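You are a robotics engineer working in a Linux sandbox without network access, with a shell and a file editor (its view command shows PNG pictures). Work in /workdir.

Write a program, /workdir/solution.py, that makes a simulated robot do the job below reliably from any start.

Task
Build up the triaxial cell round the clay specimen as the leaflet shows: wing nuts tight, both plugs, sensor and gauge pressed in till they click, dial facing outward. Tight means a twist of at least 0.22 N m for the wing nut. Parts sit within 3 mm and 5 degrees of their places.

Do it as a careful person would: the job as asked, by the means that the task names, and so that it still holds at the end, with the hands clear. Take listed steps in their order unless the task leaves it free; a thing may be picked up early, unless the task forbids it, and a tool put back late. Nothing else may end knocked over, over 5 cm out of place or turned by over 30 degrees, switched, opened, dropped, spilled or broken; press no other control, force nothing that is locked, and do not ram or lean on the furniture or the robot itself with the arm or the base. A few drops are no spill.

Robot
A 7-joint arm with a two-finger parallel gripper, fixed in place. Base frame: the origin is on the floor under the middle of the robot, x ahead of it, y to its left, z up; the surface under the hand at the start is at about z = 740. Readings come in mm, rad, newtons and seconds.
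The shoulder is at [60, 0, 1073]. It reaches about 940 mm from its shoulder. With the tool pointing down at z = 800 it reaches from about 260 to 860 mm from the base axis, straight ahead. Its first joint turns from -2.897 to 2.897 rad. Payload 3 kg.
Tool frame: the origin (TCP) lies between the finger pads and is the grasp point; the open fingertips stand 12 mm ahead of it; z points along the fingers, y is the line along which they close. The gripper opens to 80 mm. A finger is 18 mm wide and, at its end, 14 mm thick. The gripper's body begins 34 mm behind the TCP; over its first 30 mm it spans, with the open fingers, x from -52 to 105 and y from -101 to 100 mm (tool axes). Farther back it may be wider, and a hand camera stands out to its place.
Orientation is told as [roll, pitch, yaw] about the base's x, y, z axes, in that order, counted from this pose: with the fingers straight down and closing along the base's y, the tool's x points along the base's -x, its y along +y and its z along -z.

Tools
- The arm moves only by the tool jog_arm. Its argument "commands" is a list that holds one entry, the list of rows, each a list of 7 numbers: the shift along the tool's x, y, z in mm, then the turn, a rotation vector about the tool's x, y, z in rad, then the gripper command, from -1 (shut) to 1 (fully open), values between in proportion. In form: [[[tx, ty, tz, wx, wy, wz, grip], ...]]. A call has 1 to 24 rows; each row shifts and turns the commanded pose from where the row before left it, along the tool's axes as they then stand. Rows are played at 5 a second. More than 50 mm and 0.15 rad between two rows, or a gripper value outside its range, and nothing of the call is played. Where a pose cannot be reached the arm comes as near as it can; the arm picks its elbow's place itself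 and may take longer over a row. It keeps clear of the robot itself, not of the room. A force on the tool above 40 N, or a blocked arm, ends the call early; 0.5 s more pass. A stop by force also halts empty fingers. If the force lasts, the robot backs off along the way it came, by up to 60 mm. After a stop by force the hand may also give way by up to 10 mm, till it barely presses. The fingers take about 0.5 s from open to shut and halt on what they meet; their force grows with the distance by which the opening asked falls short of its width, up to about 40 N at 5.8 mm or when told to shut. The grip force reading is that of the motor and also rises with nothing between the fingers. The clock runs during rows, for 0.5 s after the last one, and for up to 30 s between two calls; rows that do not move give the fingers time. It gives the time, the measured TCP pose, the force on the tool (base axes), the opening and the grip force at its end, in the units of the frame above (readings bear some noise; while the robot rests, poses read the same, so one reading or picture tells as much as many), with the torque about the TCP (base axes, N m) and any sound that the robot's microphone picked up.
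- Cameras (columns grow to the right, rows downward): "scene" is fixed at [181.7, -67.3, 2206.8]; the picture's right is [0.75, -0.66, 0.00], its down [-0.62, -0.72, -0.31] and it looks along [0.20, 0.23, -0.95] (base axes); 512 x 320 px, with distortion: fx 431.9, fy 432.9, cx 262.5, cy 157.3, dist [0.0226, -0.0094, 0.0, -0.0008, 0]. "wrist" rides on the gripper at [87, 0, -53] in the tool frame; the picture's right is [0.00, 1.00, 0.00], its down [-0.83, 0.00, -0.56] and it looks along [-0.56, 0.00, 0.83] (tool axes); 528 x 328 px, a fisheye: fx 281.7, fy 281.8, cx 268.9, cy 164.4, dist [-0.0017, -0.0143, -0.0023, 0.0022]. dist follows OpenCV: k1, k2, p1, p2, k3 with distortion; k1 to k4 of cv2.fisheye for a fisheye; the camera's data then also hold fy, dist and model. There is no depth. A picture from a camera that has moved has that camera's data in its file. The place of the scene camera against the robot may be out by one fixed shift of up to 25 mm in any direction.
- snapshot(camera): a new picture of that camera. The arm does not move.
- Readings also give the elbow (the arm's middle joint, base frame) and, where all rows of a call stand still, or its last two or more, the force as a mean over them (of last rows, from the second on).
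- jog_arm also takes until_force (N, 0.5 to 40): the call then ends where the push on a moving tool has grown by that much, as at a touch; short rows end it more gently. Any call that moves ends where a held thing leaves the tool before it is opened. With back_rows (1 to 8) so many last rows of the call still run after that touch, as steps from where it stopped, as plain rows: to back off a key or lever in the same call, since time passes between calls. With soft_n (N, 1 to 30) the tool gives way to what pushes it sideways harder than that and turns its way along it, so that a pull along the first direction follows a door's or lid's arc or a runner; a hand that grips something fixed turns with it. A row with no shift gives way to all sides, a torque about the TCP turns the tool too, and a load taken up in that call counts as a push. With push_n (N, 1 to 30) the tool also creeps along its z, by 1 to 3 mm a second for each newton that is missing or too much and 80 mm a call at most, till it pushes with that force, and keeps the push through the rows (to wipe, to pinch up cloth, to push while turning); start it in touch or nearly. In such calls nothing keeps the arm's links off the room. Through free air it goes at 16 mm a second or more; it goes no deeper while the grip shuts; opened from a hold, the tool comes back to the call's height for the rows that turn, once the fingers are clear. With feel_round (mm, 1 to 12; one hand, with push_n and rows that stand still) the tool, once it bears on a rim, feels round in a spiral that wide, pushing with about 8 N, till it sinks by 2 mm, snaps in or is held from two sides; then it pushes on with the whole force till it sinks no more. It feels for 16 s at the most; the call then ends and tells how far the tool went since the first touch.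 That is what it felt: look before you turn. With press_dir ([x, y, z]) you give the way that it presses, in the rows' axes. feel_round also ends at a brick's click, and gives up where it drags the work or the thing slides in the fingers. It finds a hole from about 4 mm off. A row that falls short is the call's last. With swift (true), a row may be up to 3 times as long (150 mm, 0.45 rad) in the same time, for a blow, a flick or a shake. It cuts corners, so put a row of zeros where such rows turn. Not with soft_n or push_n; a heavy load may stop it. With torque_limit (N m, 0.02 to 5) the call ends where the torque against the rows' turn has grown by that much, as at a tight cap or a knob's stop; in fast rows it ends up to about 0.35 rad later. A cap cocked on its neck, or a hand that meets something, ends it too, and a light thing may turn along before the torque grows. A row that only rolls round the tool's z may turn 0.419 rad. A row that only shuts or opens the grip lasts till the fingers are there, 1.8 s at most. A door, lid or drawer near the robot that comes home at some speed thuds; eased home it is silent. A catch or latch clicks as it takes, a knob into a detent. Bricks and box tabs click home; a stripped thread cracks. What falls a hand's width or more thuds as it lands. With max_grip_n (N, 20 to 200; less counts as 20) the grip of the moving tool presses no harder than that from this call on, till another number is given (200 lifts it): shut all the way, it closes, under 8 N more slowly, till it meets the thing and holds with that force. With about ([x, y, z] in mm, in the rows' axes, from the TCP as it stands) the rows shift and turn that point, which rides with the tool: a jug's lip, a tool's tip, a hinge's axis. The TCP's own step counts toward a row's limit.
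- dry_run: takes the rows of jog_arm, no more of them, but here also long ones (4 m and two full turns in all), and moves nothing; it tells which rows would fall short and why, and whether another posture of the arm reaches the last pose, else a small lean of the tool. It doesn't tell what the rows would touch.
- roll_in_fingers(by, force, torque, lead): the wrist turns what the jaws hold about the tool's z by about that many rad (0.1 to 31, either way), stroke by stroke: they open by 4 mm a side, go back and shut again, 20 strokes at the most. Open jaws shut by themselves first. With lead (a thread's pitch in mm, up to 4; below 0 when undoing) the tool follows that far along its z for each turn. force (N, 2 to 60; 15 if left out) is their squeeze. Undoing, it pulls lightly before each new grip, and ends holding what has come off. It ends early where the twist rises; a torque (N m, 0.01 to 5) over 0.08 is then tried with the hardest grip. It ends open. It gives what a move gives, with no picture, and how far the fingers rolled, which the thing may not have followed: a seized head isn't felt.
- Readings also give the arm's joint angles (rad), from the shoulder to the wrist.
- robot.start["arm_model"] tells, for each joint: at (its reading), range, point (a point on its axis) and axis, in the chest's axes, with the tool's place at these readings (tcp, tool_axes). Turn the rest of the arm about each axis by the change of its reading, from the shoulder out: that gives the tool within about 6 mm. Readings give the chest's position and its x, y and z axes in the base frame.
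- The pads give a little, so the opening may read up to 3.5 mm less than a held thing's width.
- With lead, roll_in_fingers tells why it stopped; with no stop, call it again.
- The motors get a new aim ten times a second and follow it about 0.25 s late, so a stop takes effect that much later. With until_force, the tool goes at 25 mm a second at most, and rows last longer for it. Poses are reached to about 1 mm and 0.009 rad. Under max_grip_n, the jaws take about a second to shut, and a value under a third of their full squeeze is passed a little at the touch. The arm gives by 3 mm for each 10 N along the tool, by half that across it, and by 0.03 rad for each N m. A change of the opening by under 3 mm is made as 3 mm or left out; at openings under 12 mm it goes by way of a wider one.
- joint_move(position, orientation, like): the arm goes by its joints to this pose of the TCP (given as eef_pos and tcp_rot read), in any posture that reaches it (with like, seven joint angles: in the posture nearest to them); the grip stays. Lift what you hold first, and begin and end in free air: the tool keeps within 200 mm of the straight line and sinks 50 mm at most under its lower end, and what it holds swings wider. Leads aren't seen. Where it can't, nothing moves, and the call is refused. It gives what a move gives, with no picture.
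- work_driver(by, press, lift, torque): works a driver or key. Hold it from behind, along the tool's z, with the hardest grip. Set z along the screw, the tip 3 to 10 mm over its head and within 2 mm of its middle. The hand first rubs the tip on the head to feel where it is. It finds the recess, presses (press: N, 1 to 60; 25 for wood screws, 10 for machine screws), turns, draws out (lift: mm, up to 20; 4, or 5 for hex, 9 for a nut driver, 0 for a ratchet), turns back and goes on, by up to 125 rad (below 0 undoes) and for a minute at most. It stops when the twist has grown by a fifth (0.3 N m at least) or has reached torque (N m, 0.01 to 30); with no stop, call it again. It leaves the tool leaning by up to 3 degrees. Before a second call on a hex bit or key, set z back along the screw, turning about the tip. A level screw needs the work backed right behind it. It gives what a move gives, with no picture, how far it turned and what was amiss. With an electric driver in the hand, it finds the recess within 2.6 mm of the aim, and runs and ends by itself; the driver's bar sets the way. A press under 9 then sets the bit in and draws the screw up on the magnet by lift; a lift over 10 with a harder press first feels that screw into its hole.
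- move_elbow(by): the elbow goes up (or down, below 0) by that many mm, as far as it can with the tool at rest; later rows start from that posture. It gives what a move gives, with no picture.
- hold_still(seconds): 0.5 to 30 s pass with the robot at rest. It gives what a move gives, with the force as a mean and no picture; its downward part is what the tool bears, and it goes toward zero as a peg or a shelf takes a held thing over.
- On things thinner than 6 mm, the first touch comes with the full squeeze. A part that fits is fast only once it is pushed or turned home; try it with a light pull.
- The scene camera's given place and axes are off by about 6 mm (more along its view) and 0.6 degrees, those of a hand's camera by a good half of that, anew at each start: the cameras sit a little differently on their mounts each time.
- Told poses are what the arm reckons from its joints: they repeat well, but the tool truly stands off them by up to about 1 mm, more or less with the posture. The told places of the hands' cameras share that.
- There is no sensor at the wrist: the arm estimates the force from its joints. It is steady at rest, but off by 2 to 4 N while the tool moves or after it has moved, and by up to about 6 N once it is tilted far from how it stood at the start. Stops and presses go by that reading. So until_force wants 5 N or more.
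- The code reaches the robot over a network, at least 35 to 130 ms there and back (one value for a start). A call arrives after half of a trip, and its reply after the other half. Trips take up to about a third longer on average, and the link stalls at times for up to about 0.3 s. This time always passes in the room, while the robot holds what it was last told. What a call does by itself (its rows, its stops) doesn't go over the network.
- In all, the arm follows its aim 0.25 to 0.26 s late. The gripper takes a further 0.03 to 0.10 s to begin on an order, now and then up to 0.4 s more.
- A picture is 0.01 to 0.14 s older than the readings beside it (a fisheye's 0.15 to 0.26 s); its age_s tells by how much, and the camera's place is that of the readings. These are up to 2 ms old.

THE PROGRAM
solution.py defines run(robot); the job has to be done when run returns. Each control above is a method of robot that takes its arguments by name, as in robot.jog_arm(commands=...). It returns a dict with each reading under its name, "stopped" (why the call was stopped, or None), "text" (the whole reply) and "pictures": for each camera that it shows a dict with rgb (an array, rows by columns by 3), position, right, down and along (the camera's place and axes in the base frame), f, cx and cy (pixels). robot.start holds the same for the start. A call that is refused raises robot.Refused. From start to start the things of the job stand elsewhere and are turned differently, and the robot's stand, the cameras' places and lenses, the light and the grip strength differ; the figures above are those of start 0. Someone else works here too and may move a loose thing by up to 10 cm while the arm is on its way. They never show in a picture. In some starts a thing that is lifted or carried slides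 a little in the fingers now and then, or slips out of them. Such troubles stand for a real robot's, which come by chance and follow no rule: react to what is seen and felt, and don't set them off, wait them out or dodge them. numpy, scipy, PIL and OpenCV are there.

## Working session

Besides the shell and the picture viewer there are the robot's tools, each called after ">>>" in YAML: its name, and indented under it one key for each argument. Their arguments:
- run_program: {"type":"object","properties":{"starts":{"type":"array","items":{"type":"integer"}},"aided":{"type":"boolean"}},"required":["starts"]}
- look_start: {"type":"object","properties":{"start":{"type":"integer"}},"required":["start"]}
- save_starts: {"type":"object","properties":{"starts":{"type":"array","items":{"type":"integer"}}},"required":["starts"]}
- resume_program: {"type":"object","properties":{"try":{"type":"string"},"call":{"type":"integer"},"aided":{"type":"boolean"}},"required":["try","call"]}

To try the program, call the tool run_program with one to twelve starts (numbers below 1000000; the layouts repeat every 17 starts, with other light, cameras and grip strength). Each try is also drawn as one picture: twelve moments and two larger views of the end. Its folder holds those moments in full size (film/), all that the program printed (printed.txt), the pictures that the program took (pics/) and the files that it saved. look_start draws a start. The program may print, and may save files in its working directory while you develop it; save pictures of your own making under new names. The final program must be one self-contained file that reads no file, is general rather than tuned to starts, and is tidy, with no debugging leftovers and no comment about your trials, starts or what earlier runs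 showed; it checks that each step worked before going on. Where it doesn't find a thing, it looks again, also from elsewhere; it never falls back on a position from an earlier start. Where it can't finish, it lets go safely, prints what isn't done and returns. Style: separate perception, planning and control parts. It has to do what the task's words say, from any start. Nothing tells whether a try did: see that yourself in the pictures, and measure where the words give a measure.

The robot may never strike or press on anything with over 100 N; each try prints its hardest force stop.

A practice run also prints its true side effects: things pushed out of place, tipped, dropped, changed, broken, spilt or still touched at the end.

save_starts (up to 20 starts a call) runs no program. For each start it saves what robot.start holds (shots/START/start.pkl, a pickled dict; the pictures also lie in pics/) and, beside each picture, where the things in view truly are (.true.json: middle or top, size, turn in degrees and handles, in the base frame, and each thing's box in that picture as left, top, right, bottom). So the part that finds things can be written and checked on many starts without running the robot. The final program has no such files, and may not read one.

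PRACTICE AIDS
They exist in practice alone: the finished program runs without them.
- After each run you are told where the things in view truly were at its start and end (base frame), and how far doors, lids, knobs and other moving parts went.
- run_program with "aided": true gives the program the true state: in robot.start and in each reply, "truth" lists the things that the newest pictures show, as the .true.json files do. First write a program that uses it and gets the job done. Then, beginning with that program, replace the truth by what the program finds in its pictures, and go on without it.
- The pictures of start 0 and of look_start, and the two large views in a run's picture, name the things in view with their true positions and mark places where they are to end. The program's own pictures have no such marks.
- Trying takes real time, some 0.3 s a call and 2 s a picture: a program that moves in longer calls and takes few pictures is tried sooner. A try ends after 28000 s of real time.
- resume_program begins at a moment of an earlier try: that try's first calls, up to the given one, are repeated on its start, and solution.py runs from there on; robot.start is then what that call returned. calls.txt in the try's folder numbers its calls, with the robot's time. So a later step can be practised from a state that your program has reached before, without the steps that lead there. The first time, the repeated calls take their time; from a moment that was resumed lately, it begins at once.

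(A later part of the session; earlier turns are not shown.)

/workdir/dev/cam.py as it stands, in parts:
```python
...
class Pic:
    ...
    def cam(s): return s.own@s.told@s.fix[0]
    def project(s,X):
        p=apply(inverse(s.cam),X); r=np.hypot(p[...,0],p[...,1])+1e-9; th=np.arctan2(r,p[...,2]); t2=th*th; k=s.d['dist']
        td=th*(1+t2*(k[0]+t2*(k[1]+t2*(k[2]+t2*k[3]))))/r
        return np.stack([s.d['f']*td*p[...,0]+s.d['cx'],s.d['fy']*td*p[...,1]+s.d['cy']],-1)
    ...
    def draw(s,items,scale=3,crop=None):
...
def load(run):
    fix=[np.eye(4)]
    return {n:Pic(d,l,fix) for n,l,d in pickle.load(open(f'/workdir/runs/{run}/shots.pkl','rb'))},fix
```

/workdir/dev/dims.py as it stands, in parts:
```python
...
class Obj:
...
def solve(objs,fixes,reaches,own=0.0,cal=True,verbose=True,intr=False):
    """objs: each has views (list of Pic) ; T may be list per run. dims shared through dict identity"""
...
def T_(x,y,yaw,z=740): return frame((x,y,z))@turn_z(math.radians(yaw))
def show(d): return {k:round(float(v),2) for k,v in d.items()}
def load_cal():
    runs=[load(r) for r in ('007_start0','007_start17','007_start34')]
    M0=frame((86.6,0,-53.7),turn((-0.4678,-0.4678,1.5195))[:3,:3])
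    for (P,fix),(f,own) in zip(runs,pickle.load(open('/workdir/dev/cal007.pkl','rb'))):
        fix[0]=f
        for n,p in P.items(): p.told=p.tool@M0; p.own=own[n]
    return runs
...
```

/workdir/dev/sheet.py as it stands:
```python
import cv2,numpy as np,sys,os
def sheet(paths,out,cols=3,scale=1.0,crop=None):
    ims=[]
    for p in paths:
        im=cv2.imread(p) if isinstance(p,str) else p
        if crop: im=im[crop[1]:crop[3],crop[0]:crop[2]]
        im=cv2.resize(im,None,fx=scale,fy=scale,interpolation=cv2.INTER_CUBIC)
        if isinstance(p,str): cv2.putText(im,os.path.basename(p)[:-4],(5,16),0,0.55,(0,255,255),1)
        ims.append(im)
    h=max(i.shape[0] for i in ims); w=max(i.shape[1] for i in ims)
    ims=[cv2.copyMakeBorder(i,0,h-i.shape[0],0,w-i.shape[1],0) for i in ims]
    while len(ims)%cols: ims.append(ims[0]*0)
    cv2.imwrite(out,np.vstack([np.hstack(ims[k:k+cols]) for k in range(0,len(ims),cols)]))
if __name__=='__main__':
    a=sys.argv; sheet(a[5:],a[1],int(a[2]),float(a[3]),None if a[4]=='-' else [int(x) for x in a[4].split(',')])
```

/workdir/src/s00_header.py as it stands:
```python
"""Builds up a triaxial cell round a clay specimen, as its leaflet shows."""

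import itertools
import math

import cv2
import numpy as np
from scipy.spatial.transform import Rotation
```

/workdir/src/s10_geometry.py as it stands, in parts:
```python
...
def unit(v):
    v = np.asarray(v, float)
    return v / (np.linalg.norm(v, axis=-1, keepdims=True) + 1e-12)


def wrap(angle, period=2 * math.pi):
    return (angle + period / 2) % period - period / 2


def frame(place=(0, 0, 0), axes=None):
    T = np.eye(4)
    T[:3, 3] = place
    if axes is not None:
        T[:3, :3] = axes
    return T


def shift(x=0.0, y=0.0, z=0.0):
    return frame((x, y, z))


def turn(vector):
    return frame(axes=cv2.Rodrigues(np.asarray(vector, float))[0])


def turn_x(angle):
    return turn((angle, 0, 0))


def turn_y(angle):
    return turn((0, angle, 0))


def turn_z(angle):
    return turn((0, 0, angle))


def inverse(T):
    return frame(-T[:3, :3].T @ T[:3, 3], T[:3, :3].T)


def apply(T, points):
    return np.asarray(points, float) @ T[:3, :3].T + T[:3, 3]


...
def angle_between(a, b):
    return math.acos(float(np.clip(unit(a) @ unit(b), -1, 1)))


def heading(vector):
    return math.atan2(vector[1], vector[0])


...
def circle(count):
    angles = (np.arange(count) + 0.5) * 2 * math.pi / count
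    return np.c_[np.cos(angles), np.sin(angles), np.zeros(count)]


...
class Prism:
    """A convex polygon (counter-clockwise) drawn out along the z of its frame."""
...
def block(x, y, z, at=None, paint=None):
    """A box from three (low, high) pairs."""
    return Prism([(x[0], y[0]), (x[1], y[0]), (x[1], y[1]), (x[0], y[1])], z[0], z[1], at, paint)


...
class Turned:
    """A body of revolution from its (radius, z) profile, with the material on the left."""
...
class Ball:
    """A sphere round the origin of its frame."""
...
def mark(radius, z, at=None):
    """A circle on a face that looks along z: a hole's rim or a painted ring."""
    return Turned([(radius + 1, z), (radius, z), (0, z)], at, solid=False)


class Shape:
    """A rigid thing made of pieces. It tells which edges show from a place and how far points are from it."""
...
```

View /workdir/dev/a.png

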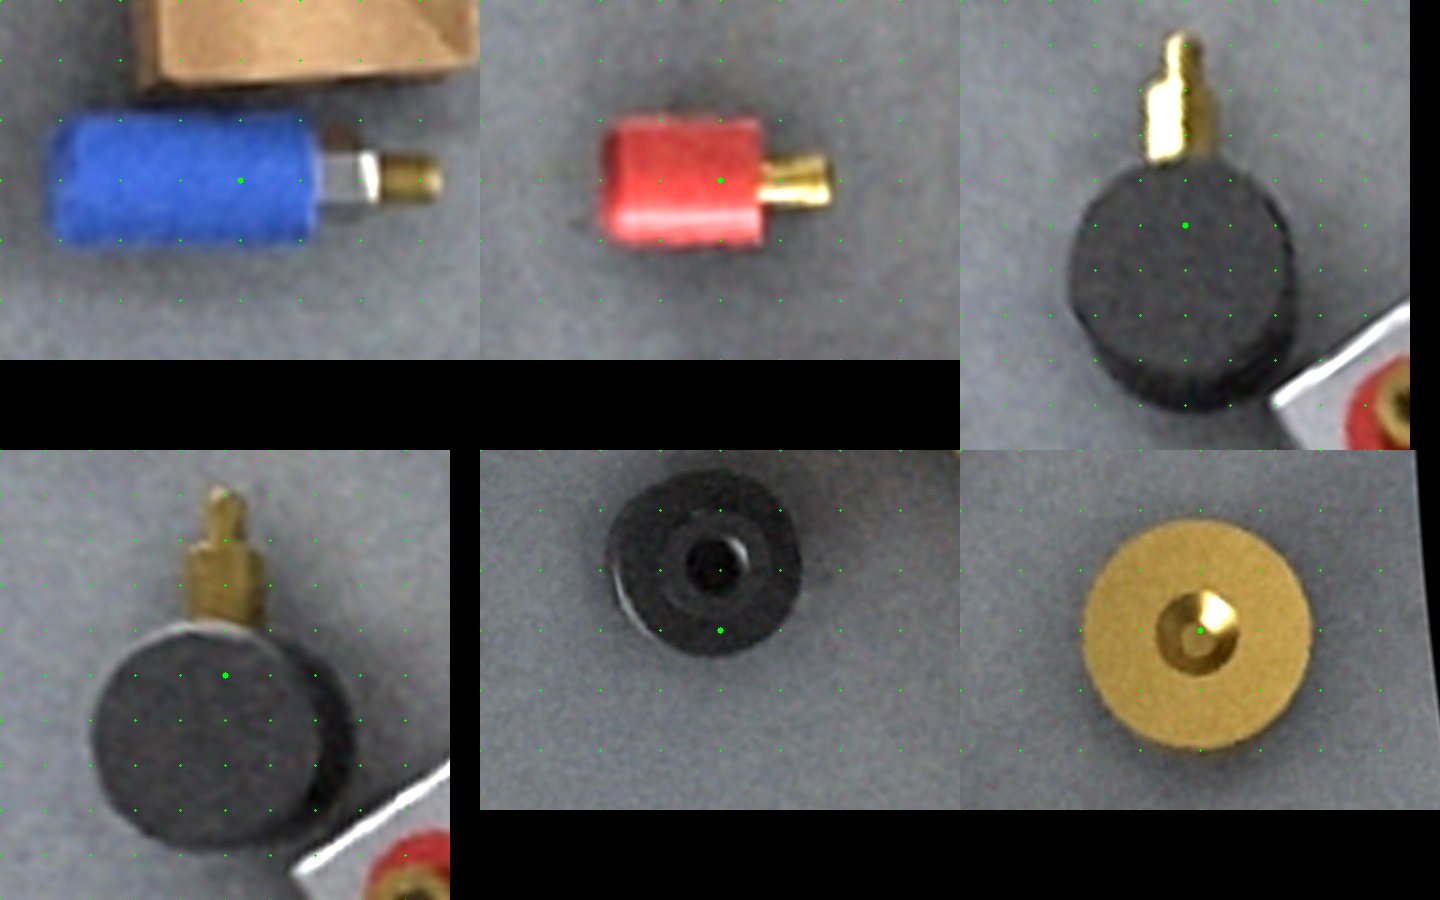

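View /workdir/dev/b.png

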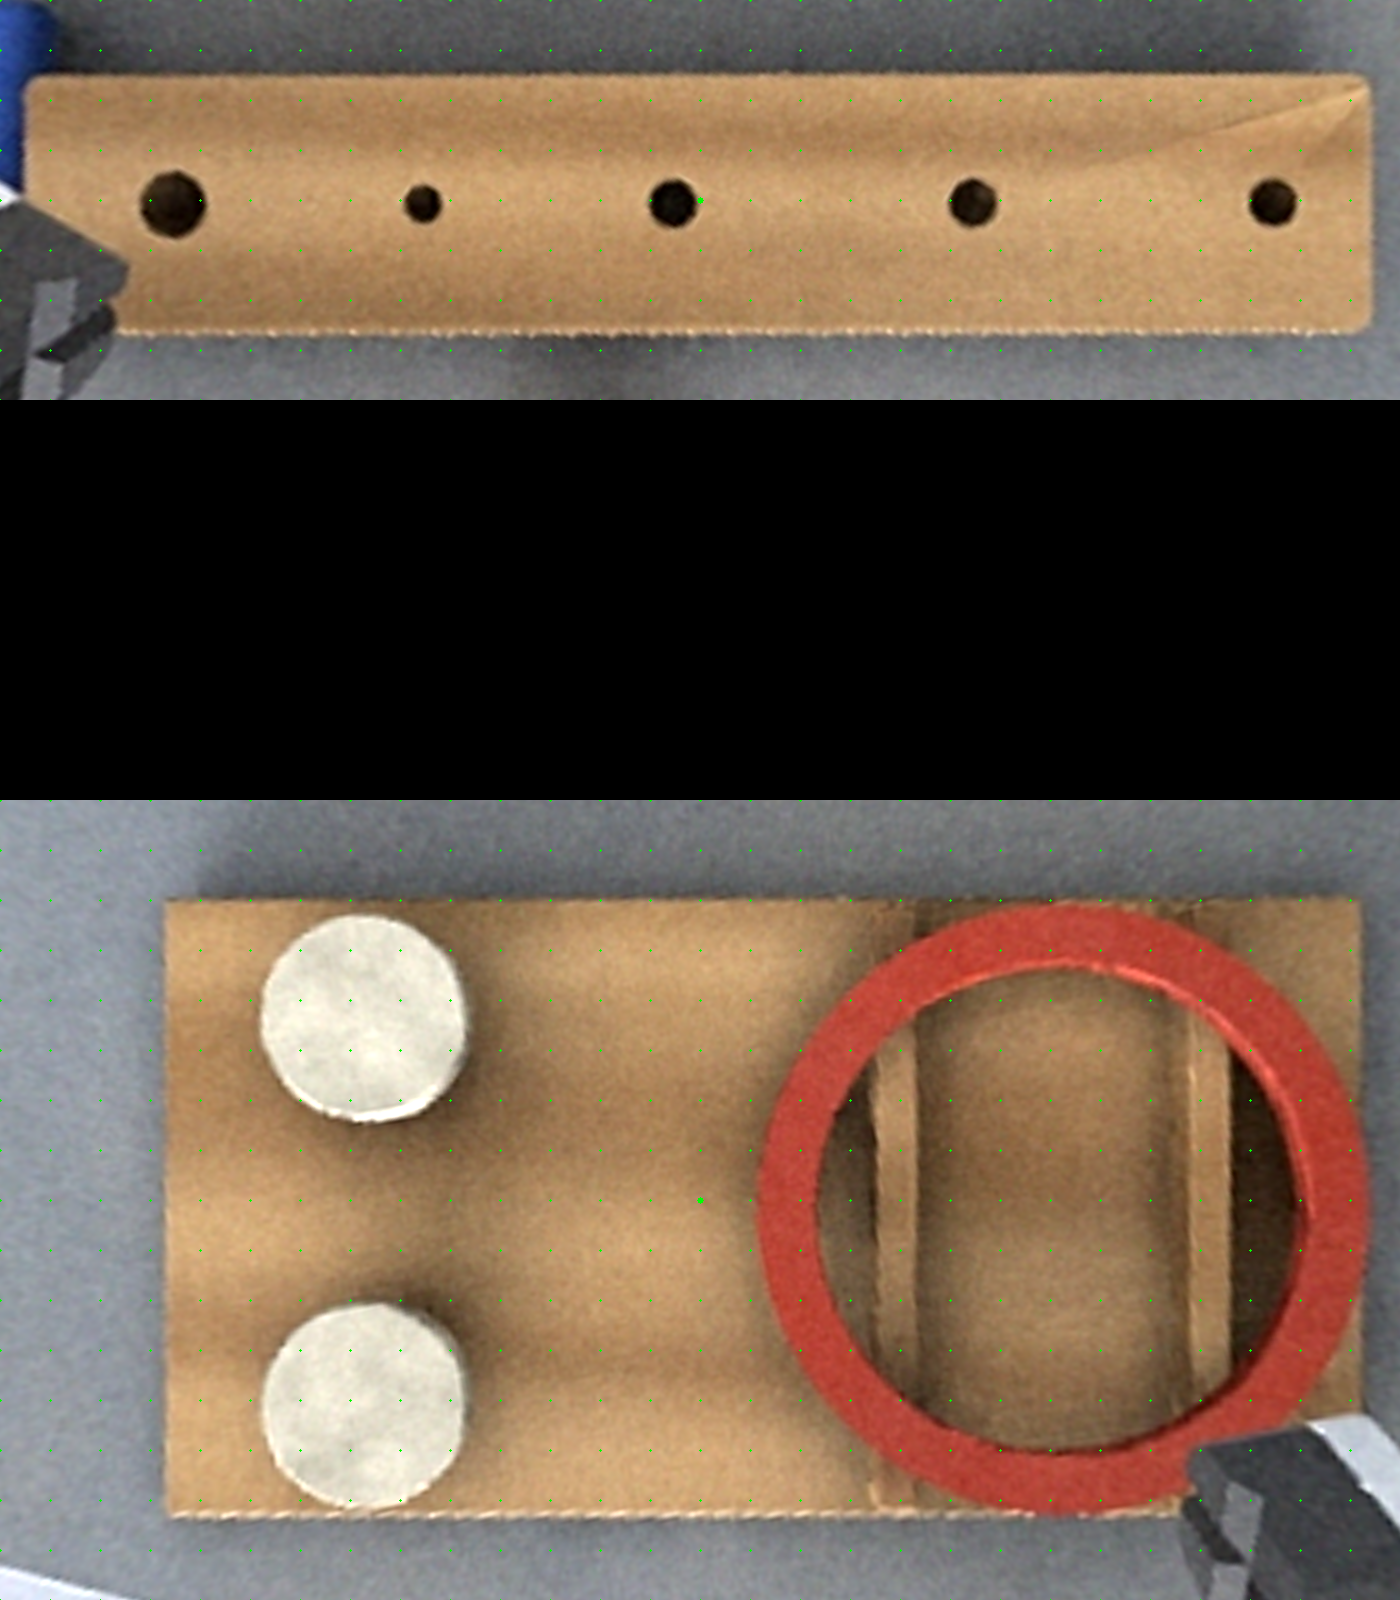

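```bash
cd /workdir && cat > dev/d4.py <<'E'
exec(open('/workdir/dev/dims.py').read())
runs=load_cal()
def lying(x,y,z,tipdir,L):
    a=math.radians(tipdir); return frame((x,y,z))@turn_z(a)@turn_y(-math.pi/2)@turn_z(math.pi/2)@shift(z=-L/2)
def hexa(r,ph=0): return [(r*math.cos(ph+k*math.pi/3),r*math.sin(ph+k*math.pi/3)) for k in range(6)]
def plug(rs,ls,r,L,ch): return Shape([Turned([(0,0),(rs,0),(rs,ls),(r,ls),(r,L-ch),(r-ch,L),(0,L)])],1.5)
def sensor(rs,ls,rh,lh,r,L,ch): return Shape([Turned([(0,0),(rs,0),(rs,ls),(rh,ls),(rh,lh),(r,lh),(r,L-ch),(r-ch,L),(0,L)])],1.5)
def gauge(rs,ls,rh,c,R,t0,t1,ph): return Shape([Turned([(0,0),(rs,0),(rs,ls)]),Prism(hexa(rh,ph),ls,31),Turned([(0,t0),(R,t0),(R,t1),(0,t1)],shift(z=c)@turn_x(math.pi/2))],1.5)
def nut(r,h,bore,t,z0,x1,z1,z2,x3,z3,x4,z4,x5):
    W=[(r-1.5,z0),(r+0.5,z0),(x1,z1),(x1-0.3,z2),(x3,z3),(x4,z4),(x5,h)]
    return Shape([Turned([(0,0),(r,0),(r,h),(0,h)]),mark(bore,h),mark(bore,0,turn_x(math.pi))]+[Prism(W,-t,t,turn_z(a)@turn_x(math.pi/2)) for a in (0,math.pi)],1.2)
def ram(rs,R,h0,h1): return Shape([Turned([(rs,0),(rs,h0),(R,h0),(R,h1),(0,h1)])],1.5)
def cap(R,h,c): return Shape([Turned([(0,0),(R,0),(R,h),(0,h)]),mark(c,h)],2)
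def thumb(R,h,r,h2,b): return Shape([Turned([(0,0),(R,0),(R,h),(r,h),(r,h2),(0,h2)]),mark(b,h2)],2)
def wall(R,r,h): return Shape([Turned([(r,0),(R,0),(R,h),(r,h),(r,0)],solid=False)],4,hull=[Rod(R,0,h)])
def blk(a,b,h,x0,r0,x1,r1,x2,x3,x4,r2): return Shape([block((-a,a),(-b,b),(0,h))]+[mark(r,h,shift(x)) for x,r in ((x0,r0),(x1,r1),(x2,r2),(x3,r2),(x4,r2))],2.5)
def tray(a,b,h,x0,x1,w,hr,l): return Shape([block((-a,a),(-b,b),(0,h))]+[block((x-w,x+w),(-l,l),(h,hr)) for x in (x0,x1)],4)
def ball(r): return Shape([Ball(r)])
def leaf(a,b): return Shape([block((-a,a),(-b,b),(-1,0))],8)
spec=dict(
 yellow=(plug,dict(rs=2.6,ls=8,r=8,L=26,ch=1.5),lying(362.5,158,748,-82,26)),
 red=(plug,dict(rs=3.7,ls=11,r=10,L=37,ch=2),lying(637.5,314,750,-58,37)),
 sensor=(sensor,dict(rs=3.7,ls=11,rh=7.5,lh=20,r=11,L=64,ch=2),lying(579.5,265,751,-142,64)),
 gauge=(gauge,dict(rs=3.7,ls=11,rh=8,c=54,R=25,t0=-11,t1=11,ph=0),lying(453.5,249,751,188,79)),
 nut=(nut,dict(r=9.2,h=12,bore=4.3,t=2,z0=2,x1=23,z1=12.5,z2=21,x3=20,z3=24,x4=13,z4=23,x5=8),lying(481.5,99,749.5,125,24)),
 ram=(ram,dict(rs=5,R=11,h0=62,h1=76),T_(298.5,259,0)),
 cap=(cap,dict(R=19,h=20,c=7),T_(358.5,318,0)),
 clay=(cyl,dict(R=19,lo=0,hi=76),T_(702.5,251,0)),
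 thumb=(thumb,dict(R=15,h=11,r=8,h2=17,b=4.3),T_(599,110,0)),
 wall=(wall,dict(R=52,r=47,h=145),T_(420.5,577,0)),
 blk=(blk,dict(a=135,b=26,h=24,x0=-105,r0=6.5,x1=-55,r1=3.7,x2=-5,x3=55,x4=115,r2=4.7),T_(670.5,144,-49)),
 tray=(tray,dict(a=120,b=62,h=6,x0=26,x1=86,w=3.5,hr=17,l=60),T_(200,455,-30)@shift(12,-1)),
 ball=(ball,dict(r=7),T_(513,168,0,747)))
ims=[]
for n in sys.argv[1:] or spec:
    b,d,T=spec[n]; objs=[]
    for P,fix in runs:
        X=apply(T,b(**d).middle); V=[]
        for p in P.values():
            uv=p.project(X)
            if 20<uv[0]<508 and 20<uv[1]<260 and np.linalg.norm(X-p.cam[:3,3])<430: V.append(p)
        V.sort(key=lambda p:np.linalg.norm(X-p.cam[:3,3]))
        objs.append(Obj(b,d,T,V[:8],dof=(0,1,5) if n in('yellow','red','sensor','gauge','nut','blk','tray') else (0,1),free=[]))
    solve(objs,[],(4,3,2),cal=False,verbose=False)
    for o in objs: o.free=[k for k in d if k not in('ch','lo')]
    solve(objs,[],(2.5,2,2,1.5,1.5),cal=False,verbose=False)
    print(n,show(d),apply(objs[0].T,b(**d).middle))
    o=objs[0]; sc=4 if n not in('wall','blk','tray') else 1
    ims+=[o.views[k].draw([(b(**d),o.T)],sc,(260,260)) for k in (0,2)]
sheet(ims,'/workdir/dev/a.png',6)
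E
python3 dev/d4.py
```

```text
yellow {'rs': 2.51, 'ls': 7.88, 'r': 7.92, 'L': 25.76, 'ch': 1.5} [361.786 157.038 748.   ]
red {'rs': 3.72, 'ls': 11.44, 'r': 9.35, 'L': 36.88, 'ch': 2.0} [637.672 313.366 750.   ]
sensor {'rs': 4.08, 'ls': 9.84, 'rh': 6.88, 'lh': 20.12, 'r': 10.83, 'L': 61.84, 'ch': 2.0} [578.826 264.116 751.   ]
gauge {'rs': 3.8, 'ls': 10.87, 'rh': 7.53, 'c': 53.16, 'R': 24.77, 't0': -9.33, 't1': 8.68, 'ph': 0.0} [452.996 248.884 750.678]
nut {'r': 9.59, 'h': 12.13, 'bore': 4.61, 't': 2.14, 'z0': 1.74, 'x1': 22.71, 'z1': 12.44, 'z2': 21.24, 'x3': 19.74, 'z3': 23.74, 'x4': 12.9, 'z4': 22.85, 'x5': 8.08} [480.674  98.893 749.5  ]
ram {'rs': 5.79, 'R': 10.95, 'h0': 60.85, 'h1': 74.14} [298.361 259.103 777.068]
cap {'R': 18.87, 'h': 19.84, 'c': 6.84} [357.881 317.54  749.918]
clay {'R': 18.91, 'lo': 0.0, 'hi': 75.41} [701.366 251.128 777.706]
thumb {'R': 15.64, 'h': 11.73, 'r': 8.85, 'h2': 16.01, 'b': 4.4} [599.028 110.886 748.004]
wall {'R': 52.1, 'r': 46.79, 'h': 144.84} [420.224 577.464 812.418]
blk {'a': 134.79, 'b': 25.91, 'h': 24.08, 'x0': -104.97, 'r0': 6.36, 'x1': -54.97, 'r1': 3.53, 'x2': -4.97, 'x3': 55.01, 'x4': 114.98, 'r2': 4.5} [669.664 143.617 752.038]
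tray {'a': 119.81, 'b': 61.9, 'h': 7.57, 'x0': 25.06, 'x1': 85.05, 'w': 3.85, 'hr': 16.6, 'l': 60.07} [210.044 447.236 748.3  ]
ball {'r': 6.81} [512.423 167.492 747.223]
```

View /workdir/dev/a.png

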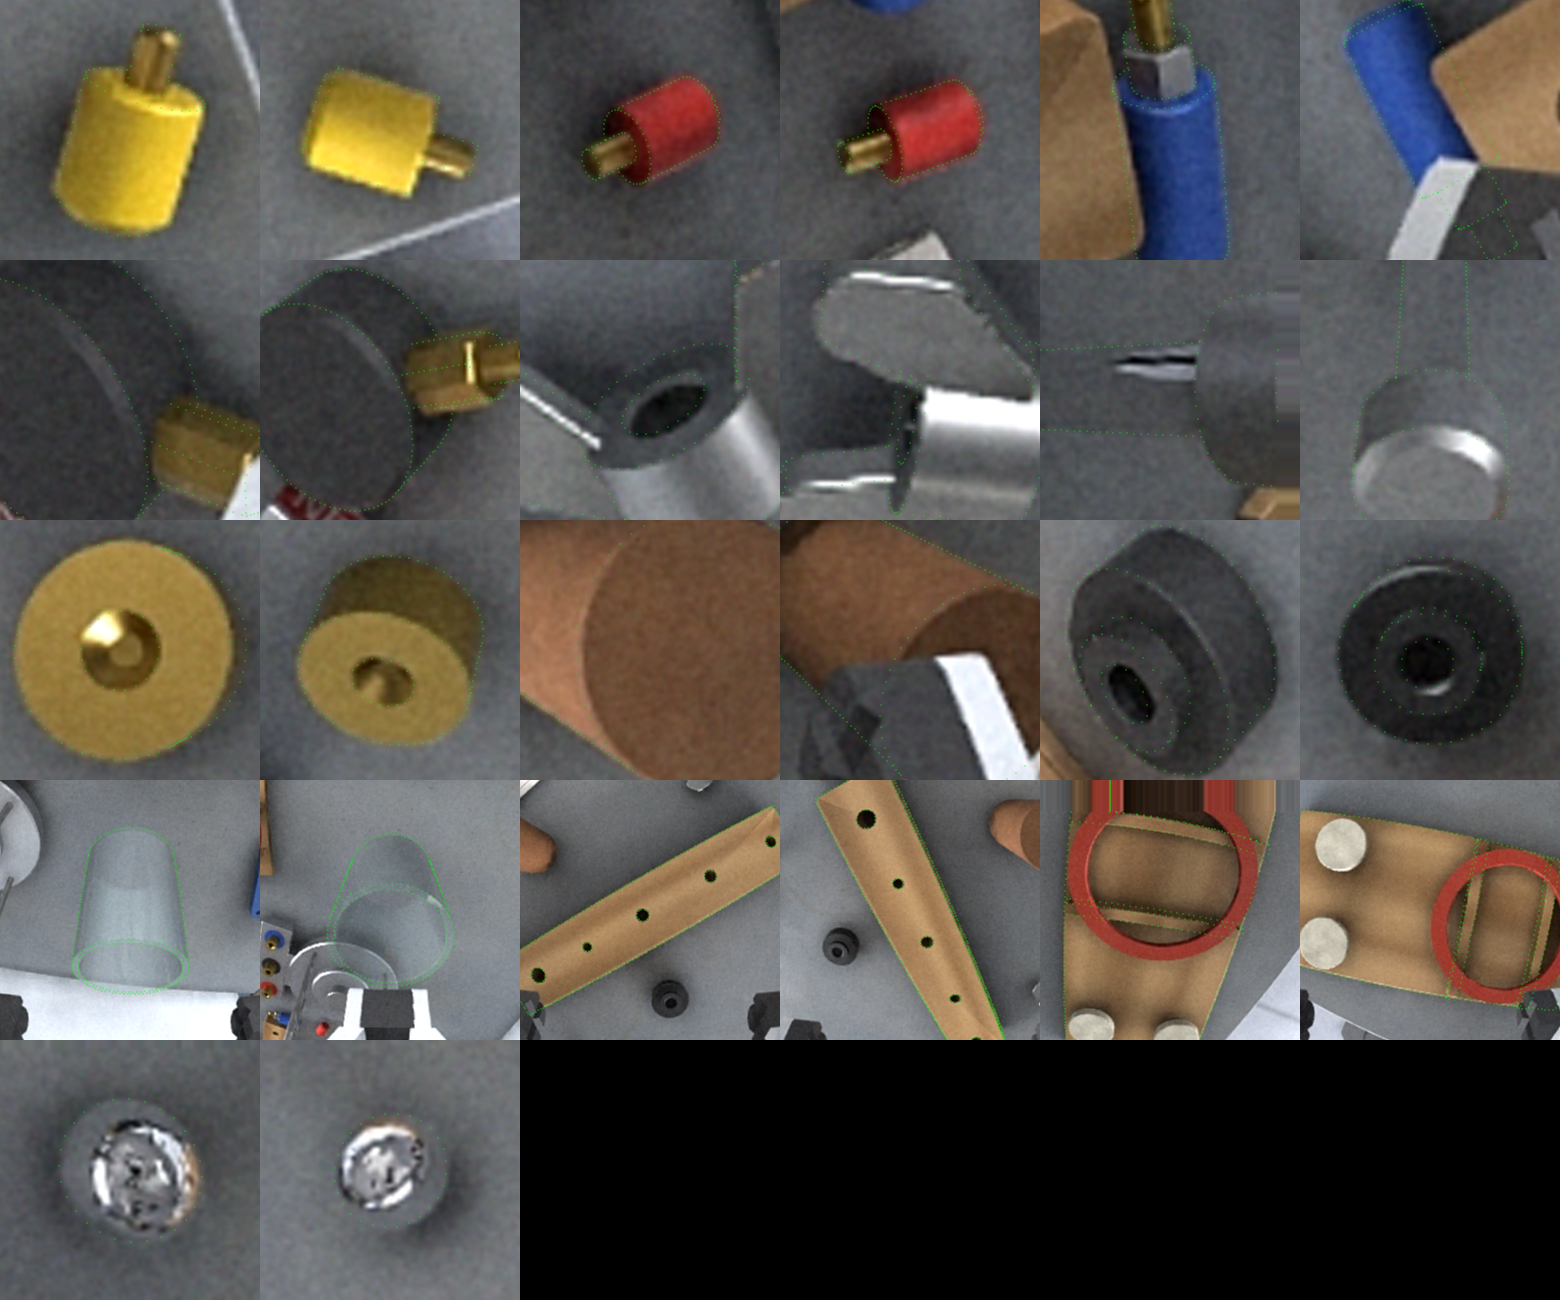

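```bash
cd /workdir && cat > src/s20_parts.py <<'E'
# ============================================================================
# The kit: shapes and sizes. A part's z is up when it is fitted, and 0 is its foot.
# ============================================================================

TABLE_Z = 740.0
PLATE_TOP, BOSS_TOP, PEDESTAL_TOP, ROD_TOP, PORT_TOP = 20.0, 31.0, 48.5, 193.0, 38.0
ROD_PLACES = [(x * 53.03, y * 53.03) for x, y in ((1, 1), (-1, -1), (-1, 1), (1, -1))]
PORT_PLACES = {"red plug": (55.0, -116.0), "gauge": (0.0, -116.0), "sensor": (-55.0, -116.0)}
HEAD_UNDER, HEAD_TOP, BUSH_TOP, VENT_PLACE = 6.0, 18.0, 46.0, (0.0, -37.0)
RING_THICK, DISC_THICK, WALL_HEIGHT = 5.0, 6.4, 145.0
RACK_TOP, RAIL_TOP = 24.0, 17.0
RACK_HOLES = [(-105.0, 6.4), (-55.0, 3.5), (-5.0, 4.5), (55.0, 4.5), (115.0, 4.5)]
ON_ITS_BACK = turn_x(math.pi / 2)


def drum(radius, low, high, paint, at=None):
    return Turned([(0, low), (radius, low), (radius, high), (0, high)], at, paint)


def knob(radius, low, high, bevel, paint, at=None):
    return Turned([(0, low), (radius, low), (radius, high - bevel), (radius - bevel, high), (0, high)], at, paint)


def tube(inner, outer, height):
    return Turned([(inner, 0), (outer, 0), (outer, height), (inner, height), (inner, 0), (outer, 0)], solid=False)


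class Pipe(Rod):
    """The bulk of a tube, for keeping clear of it."""

    def __init__(self, inner, outer, height):
        super().__init__(outer, 0, height)
        self.inner = inner

    def distance(self, points):
        return np.maximum(super().distance(points), self.inner - np.hypot(points[..., 0], points[..., 1]))

    def skin(self, spacing):
        levels = np.linspace(0, self.high, 2 + int(self.high / spacing))
        return np.vstack([r * circle(72) + z * UP for r in (self.inner, self.radius) for z in levels])


def base_shape():
    pieces = [Turned([(88, 0), (88, PLATE_TOP), (44.6, PLATE_TOP), (44.6, BOSS_TOP), (18.6, BOSS_TOP),
                      (18.6, PEDESTAL_TOP), (0, PEDESTAL_TOP)], paint="grey"),
              block((-77.2, 77.2), (-140, -92.5), (0, 22.5), paint="grey")]
    pieces += [Turned([(3.9, PLATE_TOP), (3.9, ROD_TOP - 0.5), (0, ROD_TOP - 0.5)], shift(*place))
               for place in ROD_PLACES]
    for place in PORT_PLACES.values():
        at = shift(*place)
        pieces += [Turned([(8.9, 22.5), (8.9, PORT_TOP - 0.3), (0, PORT_TOP - 0.3)], at, "brass"),
                   mark(3.8, PORT_TOP - 0.3, at), mark(15.85, 22.5, at)]
    return Shape(pieces, 3.0)


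def head_shape():
    corners = [(x * 54 + 11.8 * math.cos(a), y * 54 + 11.8 * math.sin(a))
               for k, (x, y) in enumerate(((1, 1), (-1, 1), (-1, -1), (1, -1)))
               for a in np.linspace(0, math.pi / 2, 6) + k * math.pi / 2]
    plate = Prism(corners, HEAD_UNDER, HEAD_TOP, paint="blue")
    bush = Turned([(17, HEAD_TOP), (16, HEAD_TOP), (16, BUSH_TOP), (0, BUSH_TOP)], paint="brass")
    holes = [mark(4.3, HEAD_TOP, shift(*place)) for place in ROD_PLACES]
    holes += [mark(5.8, BUSH_TOP), mark(2.95, HEAD_TOP, shift(*VENT_PLACE))]
    return Shape([plate, bush] + holes, 2.5, hull=[plate, Rod(46, 0, HEAD_UNDER)] + bush.solids())


def nut_shape():
    wing = [(8, 1.8), (9.9, 1.8), (22.8, 12.4), (22.5, 21.2), (19.8, 23.8), (12.9, 22.9), (8.1, 12)]
    wings = [Prism(wing, -2.1, 2.1, turn_z(a) @ ON_ITS_BACK, "grey") for a in (0, math.pi)]
    return Shape([drum(9.5, 0, 12, "grey"), mark(4.5, 12), mark(4.5, 0, turn_x(math.pi))] + wings, 1.5)


def hexagon(radius, low, high, paint):
    return Prism([(radius * math.cos(k * math.pi / 3), radius * math.sin(k * math.pi / 3)) for k in range(6)],
                 low, high, paint=paint)


def gauge_shape():
    """The dial looks along -y."""
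    case = Turned([(0, -11), (23, -11), (24.9, -9), (24.9, 9), (23, 11), (0, 11)], shift(z=53.6) @ ON_ITS_BACK, "dial")
    stem, neck = drum(3.75, 0, 11, "brass"), hexagon(7.6, 11, 30, "brass")
    return Shape([stem, neck, case], 1.5, hull=stem.solids() + [neck, Rod(25, -11, 11, case.at)])


def rack_shape():
    return Shape([block((-134.9, 134.9), (-25.9, 25.9), (0, RACK_TOP), paint="wood")]
                 + [mark(radius, RACK_TOP, shift(x)) for x, radius in RACK_HOLES], 2.5)


def tray_shape():
    rails = [block((x - 3.9, x + 3.9), (-60, 60), (7.6, RAIL_TOP), paint="wood") for x in (25, 85)]
    return Shape([block((-119.9, 119.9), (-61.9, 61.9), (0, 7.6), paint="wood")] + rails, 3.0)


def leaflet_shape():
    """A stiff sheet that leans back along +y on a strut; the origin is the middle of its foot."""
    sheet = block((-210, 210), (0, 297), (-2, 0), shift(z=4) @ turn_x(math.radians(62)), "white")
    return Shape([sheet], 6.0, hull=[sheet, block((-210, 210), (0, 200), (0, 6))])


SHAPES = {
    "base": base_shape(),
    "ring": Shape([tube(46.1, 56.9, RING_THICK)], 3.0, hull=[Pipe(46, 57, RING_THICK)]),
    "disc": Shape([drum(19, 0, DISC_THICK, "pale")]),
    "specimen": Shape([drum(18.9, 0, 75.8, "wood")]),
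    "cap": Shape([drum(18.9, 0, 20, "brass"), mark(6.9, 20)]),
    "ball": Shape([Ball(7.0, "grey")]),
    "wall": Shape([tube(46.9, 52, WALL_HEIGHT)], 3.0, hull=[Pipe(47, 52, WALL_HEIGHT)]),
    "head": head_shape(),
    "nut": nut_shape(),
    "ram": Shape([drum(5.6, 0, 61, "grey"), knob(11, 61, 76, 1.6, "grey")], 1.5),
    "vent plug": Shape([drum(2.5, 0, 8, "brass"), knob(7.95, 8, 26, 1.5, "yellow")], 1.2),
    "red plug": Shape([drum(3.75, 0, 11, "brass"), knob(9.5, 11, 37, 2, "red")], 1.5),
    "sensor": Shape([drum(3.75, 0, 11, "brass"), drum(7, 11, 20, "grey"), knob(10.9, 20, 63.5, 2, "blue")], 1.5),
    "gauge": gauge_shape(),
    "thumb nut": Shape([drum(15.6, 0, 12, "black"), drum(8.9, 12, 16, "black"), mark(4.4, 16)]),
    "rack": rack_shape(),
    "tray": tray_shape(),
    "leaflet": leaflet_shape(),
}


class Thing:
    """One thing on the bench, with the pose it is believed to have."""

    def __init__(self, kind, pose):
        self.kind, self.shape, self.pose = kind, SHAPES[kind], pose

    @property
    def middle(self):
        return apply(self.pose, self.shape.middle)

    @property
    def upright(self):
        return self.pose[2, 2] > 0.9
E
cat > src/s40_arm.py <<'E'
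# ============================================================================
# Planning, 1: the arm's kinematics and the room it needs
# ============================================================================

FINGERS_DOWN = frame(axes=np.diag([-1.0, 1.0, -1.0]))
TIP_AHEAD = 10.0
ACROSS = frame(axes=np.array([[0.0, 0.0, 1.0], [1.0, 0.0, 0.0], [0.0, 1.0, 0.0]]))
ALONGSIDE = frame(axes=np.array([[0.0, 1.0, 0.0], [0.0, 0.0, 1.0], [1.0, 0.0, 0.0]]))
FINGER_SOLIDS = [block((-9, 9), (0, 14.3), (-6.3, TIP_AHEAD)),
                 Prism([(7.5, -6), (17.5, -22), (25.5, -22), (14.5, -6)], -10.5, 10.5, ACROSS),
                 block((-10.5, 10.5), (17, 26), (-35, -22))]
HAND_SOLIDS = [Prism([(-34, -21), (-34, 21), (-95, 32), (-135, 32), (-135, -32), (-95, -32)], -104, 104, ALONGSIDE),
               block((-53, -25), (-18, 18), (-97, -56)),
               Prism([(-61, 91), (-82, 107), (-118, 30), (-106, 30)], -15, 15, ALONGSIDE),
               block((70, 100), (-15, 15), (-97, -61)),
               block((-37, 37), (-91, 0), (-162, -116)),
               Rod(46, -297, -116)]
WRIST_SOLIDS = [Rod(52, -130, 130, ON_ITS_BACK), block((-88, 0), (-46, 46), (-46, 70))]
FOREARM_SOLIDS = [block((-60, 60), (-125, 125), (-260, 0)), Rod(70, -420, -200)]


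def tool_pose(place, yaw, lean=0.0, roll=0.0):
    """Fingers down, the camera on the side away from the heading yaw; lean tips the fingers toward that heading."""
    return frame(place) @ turn_z(yaw) @ turn_x(roll) @ turn_y(-lean) @ FINGERS_DOWN


def pose_of(reading):
    return frame(reading["eef_pos"], Rotation.from_euler("xyz", reading["tcp_rot"]).as_matrix()) @ FINGERS_DOWN


def orientation_of(pose):
    return Rotation.from_matrix((pose @ FINGERS_DOWN)[:3, :3]).as_euler("xyz")


def bulk(solids, points):
    return min(solid.distance(points).min() for solid in solids) if len(points) else np.inf


def hand_corners():
    return np.vstack([solid.skin(40.0) for solid in HAND_SOLIDS])


class Kinematics:
    """Forward and inverse kinematics, for many joint sets at once, from the model that the robot tells."""

    def __init__(self, start):
        model = start["arm_model"]
        self.low, self.high = np.array(model["range"]).T
        points = np.array(model["point"] + [model["tcp"]]) + start["chest position"]
        axes, tool = unit(model["axis"]), np.array(model["tool_axes"]).T
        for k, angle in enumerate(model["at"]):
            back = turn(-angle * axes[k])[:3, :3]
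            points[k + 1:] = (points[k + 1:] - points[k]) @ back.T + points[k]
            axes[k + 1:], tool = axes[k + 1:] @ back.T, back @ tool
        self.shoulder, self.steps, self.axes = points[0], np.diff(points, axis=0), axes
        self.tool = Rotation.from_matrix(tool).as_matrix()
        self.spins = [np.cross(np.eye(3), axis) for axis in axes]

    def links(self, q):
        """For each joint its place and the axes of the link after it, and the place of the TCP."""
        place, axes = np.tile(self.shoulder, (len(q), 1)), np.eye(3)
        places, frames = [], []
        for k, spin in enumerate(self.spins):
            sin, cos = np.sin(q[:, k])[:, None, None], np.cos(q[:, k])[:, None, None]
            axes = axes @ (np.eye(3) + sin * spin + (1 - cos) * (spin @ spin))
            places.append(place)
            frames.append(axes)
            place = place + axes @ self.steps[k]
        return places, frames, place

    def forward(self, q):
        _, frames, tcp = self.links(np.atleast_2d(q))
        return [frame(place, axes @ self.tool) for place, axes in zip(tcp, frames[-1])]

    def wrist_frames(self, q):
        places, frames, _ = self.links(np.atleast_2d(q))
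        return frame(places[5][0], frames[4][0]), frame(places[5][0], frames[5][0])

    def azimuth(self, place):
        return heading(np.asarray(place) - self.shoulder)

    def radius(self, place):
        return float(np.linalg.norm((np.asarray(place) - self.shoulder)[:2]))

    def first_guess(self, pose):
        wrist = pose[:3, 3] - 200 * pose[:3, 2]
        azimuth = self.azimuth(wrist)
        upright = turn(unit(np.cross(pose[:3, 2], -UP)) * angle_between(pose[:3, 2], -UP)) @ pose
        middle = (self.low[6] + self.high[6]) / 2
        spin = middle + wrap(azimuth - heading(-upright[:3, 0]) - middle)
        return np.array([azimuth, 0.3, 0, 1.9, 0, 0.95, np.clip(spin, self.low[6] + 0.1, self.high[6] - 0.1)])

    def solve(self, poses, seeds=None, rounds=40):
        """Joint angles with the elbow up, and how much room is left: below 0 the pose is out of reach."""
        poses = np.asarray(poses)
        q = np.array([self.first_guess(pose) for pose in poses]) if seeds is None else \
            np.array(np.broadcast_to(seeds, (len(poses), 7)), float)
        for step in range(rounds):
            places, frames, tcp = self.links(q)
            twist = Rotation.from_matrix(poses[:, :3, :3] @ np.swapaxes(frames[-1] @ self.tool, 1, 2)).as_rotvec()
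            miss = np.c_[(poses[:, :3, 3] - tcp) / 400, twist]
            axes = np.stack([axes @ axis for axes, axis in zip(frames, self.axes)], 1)
            J = np.swapaxes(np.concatenate([np.cross(axes, tcp[:, None] - np.stack(places, 1)) / 400, axes], 2), 1, 2)
            wish = np.clip(self.low + 0.3 - q, 0, None) - np.clip(q - self.high + 0.3, 0, None)
            wish[:, 2] -= 0.3 * q[:, 2]
            wish *= step < rounds - 6
            pull = np.linalg.solve(J @ np.swapaxes(J, 1, 2) + 1e-3 * np.eye(6), miss[..., None] - J @ wish[..., None])
            move = wish + (np.swapaxes(J, 1, 2) @ pull)[..., 0]
            q = np.clip(q + move / np.maximum(1, np.abs(move).max(1, keepdims=True) / 0.4), self.low, self.high)
        room = np.minimum(np.minimum(q - self.low, self.high - q).min(1) - 0.04, q[:, 3] - 0.6)
        return q, np.where(np.abs(miss).max(1) < 2e-3, room, -1.0)


class Space:
    """The things on the bench as points, and how near the hand comes to them."""

    corners = hand_corners()
    finger_corners = np.vstack([solid.skin(40.0) for solid in FINGER_SOLIDS])

    def __init__(self, kinematics, things, extra=None):
        self.kinematics = kinematics
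        clouds = [apply(thing.pose, thing.shape.skin) for thing in things]
        self.points = np.vstack(clouds + [np.zeros((0, 3)) if extra is None else extra])
        self.tall = self.points[self.points[:, 2] > TABLE_Z + 60]

    def finger_room(self, pose, opening):
        local = apply(inverse(pose), self.points)
        return self._finger_room(local, opening)

    @staticmethod
    def _finger_room(local, opening):
        near = local[(np.abs(local[:, 0]) < 45) & (np.abs(local[:, 1]) < opening / 2 + 60)
                     & (local[:, 2] > -70) & (local[:, 2] < 45)]
        near[:, 1] = np.abs(near[:, 1]) - opening / 2
        return min(35.0, bulk(FINGER_SOLIDS, near))

    def tip_height(self, pose, opening):
        corners = self.finger_corners + (0, opening / 2, 0)
        return float(apply(pose, np.vstack([corners, corners * (1, -1, 1)]))[:, 2].min() - TABLE_Z)

    def room(self, pose, opening, q=None, load=None):
        """Least distance from the things and the table; the body is held 2 mm farther off than the fingers."""
        local = apply(inverse(pose), self.points)
        near = local[(local[:, 0] > -90) & (local[:, 0] < 145) & (np.abs(local[:, 1]) < 140)
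                     & (local[:, 2] > -335) & (local[:, 2] < 5)]
        body = min(37.0, bulk(HAND_SOLIDS, near), apply(pose, self.corners)[:, 2].min() - TABLE_Z)
        room = min(body - 2, self._finger_room(local, opening))
        if q is not None:
            for at, solids in zip(self.kinematics.wrist_frames(q), (FOREARM_SOLIDS, WRIST_SOLIDS)):
                room = min(room, bulk(solids, apply(inverse(at), self.tall)) - 2)
        if load is not None:
            shape, hold = load
            inside = apply(inverse(hold), local)
            inside = inside[np.linalg.norm(inside - shape.middle, axis=1) < shape.size + 35]
            room = min(room, shape.distance(inside).min() if len(inside) else 35.0,
                       apply(pose @ hold, shape.skin)[:, 2].min() - TABLE_Z)
        return float(room)
E
cat > dev/build.py <<'E'
import glob,sys
parts=[open(f).read().strip('\n') for f in sorted(glob.glob('/workdir/src/s*.py'))]
parts+=[open(f).read().strip('\n') for f in sys.argv[1:]]
src='\n\n\n'.join(parts)+'\n'
compile(src,'solution.py','exec')
open('/workdir/solution.py','w').write(src)
E
python3 dev/build.py; python3 - <<'E'
import time; t=time.time()
exec(open('/workdir/solution.py').read())
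import pickle; print('load',time.time()-t)
np.set_printoptions(precision=3,suppress=True,linewidth=160)
s=pickle.load(open('shots/0/start.pkl','rb')); K=Kinematics(s)
print(K.forward(np.array(s['joint angles']))[0],pose_of(s))
sh=pickle.load(open('runs/007_start0/shots.pkl','rb'))
Q=np.array([l['joint angles'] for n,l,d in sh]); P=[pose_of(l) for n,l,d in sh]
print(np.array([gap(a,b) for a,b in zip(K.forward(Q),P)]).max(0))
t=time.time(); q,room=K.solve(P); print(time.time()-t)
for k in range(0,40,4): print(sh[k][0],Q[k],q[k],room[k])
for lean in (-0.8,-0.4,0,0.2,0.35,0.6,0.8):
    rs=np.arange(150,950,10); q,room=K.solve([tool_pose((60+r,0,752),0,lean) for r in rs]); print(lean,rs[room>0].min(),rs[room>0].max())
for yaw in (0,0.8,1.6,2.0,2.4,3.1,-2.4,-1.6,-0.8):
    rs=np.arange(150,950,10); q,room=K.solve([tool_pose((60+r,0,755),yaw,-0.8) for r in rs]); print('yaw',yaw,rs[room>0][[0,-1]] if (room>0).any() else None)
print({k:len(v.skin) for k,v in SHAPES.items()})
E
```

```text
load 0.48190855979919434
[[  -1.      -0.003   -0.001   42.602]
 [  -0.003    1.       0.002  540.601]
 [   0.001    0.002   -1.    1035.414]
 [   0.       0.       0.       1.   ]] [[  -1.      -0.001   -0.002   43.1  ]
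 [  -0.001    1.       0.002  540.2  ]
 [   0.002    0.002   -1.    1035.7  ]
 [   0.       0.       0.       1.   ]]
[1.444 0.004]
0.01908135414123535
base1 [ 0.173 -0.028  0.545  2.169  0.019  0.995 -0.012] [ 0.722 -0.025  0.     2.171  0.002  0.994  0.002] 0.8261250217230138
base5 [-0.714  0.88   1.593  2.169 -1.417  0.829 -2.225] [ 0.719  0.063 -0.     2.292 -0.09   0.243 -3.021] 0.5864187078624541
base9 [ 0.009  0.319  0.831  1.915 -0.731  0.885 -1.792] [ 0.771  0.219 -0.001  1.94  -0.446  0.777 -1.962] 1.0567620073811763
head4 [ 2.002  1.197 -1.075  1.351  1.161  1.262  0.983] [1.312 0.825 0.001 1.423 0.131 0.901 1.404] 0.6329881940352853
tray2 [ 2.738 -0.805 -1.744  2.669 -2.072  0.593 -1.681] [ 1.311  0.16  -0.001  2.873  0.088 -0.443 -3.156] 0.09297147069562708
block2 [-0.796  0.59   0.929  2.211 -1.642  0.314 -1.864] [ 0.322  0.341 -0.083  2.402  0.009 -0.148 -3.087] 0.38809584032763617
nut1 [-0.175  0.342  0.337  2.532 -0.374  0.305  0.272] [ 0.231  0.315  0.     2.545  0.007  0.281 -0.006] 0.45158967771609065
nut5 [ 1.798 -1.332 -1.803  2.527 -1.618  1.243 -2.164] [ 0.234  0.254  0.     2.662  0.009  0.228 -3.103] 0.3352024893202104
yellow2 [ 0.979  0.082 -0.401  2.803 -0.721  0.408 -0.721] [ 0.561  0.078  0.002  2.796 -0.782  0.431 -0.679] 0.20113117814849038
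ram3 [ 0.984 -0.22  -0.232  2.95  -0.597  0.281 -2.014] [ 0.819 -0.221 -0.037  2.961 -0.478  0.262 -2.096] 0.03631816751666287
-0.8 150 620
-0.4 210 710
0 290 790
0.2 310 830
0.35 390 850
0.6 580 870
0.8 700 880
yaw 0 [150 620]
yaw 0.8 [150 660]
yaw 1.6 [170 770]
yaw 2.0 [200 820]
yaw 2.4 [240 860]
yaw 3.1 [700 880]
yaw -2.4 [240 860]
yaw -1.6 [170 770]
yaw -0.8 [150 660]
{'base': 5955, 'ring': 432, 'disc': 321, 'specimen': 1354, 'cap': 499, 'ball': 60, 'wall': 4896, 'head': 3176, 'nut': 397, 'ram': 607, 'vent plug': 224, 'red plug': 361, 'sensor': 661, 'gauge': 1039, 'thumb nut': 427, 'rack': 2416, 'tray': 2614, 'leaflet': 3244}
```

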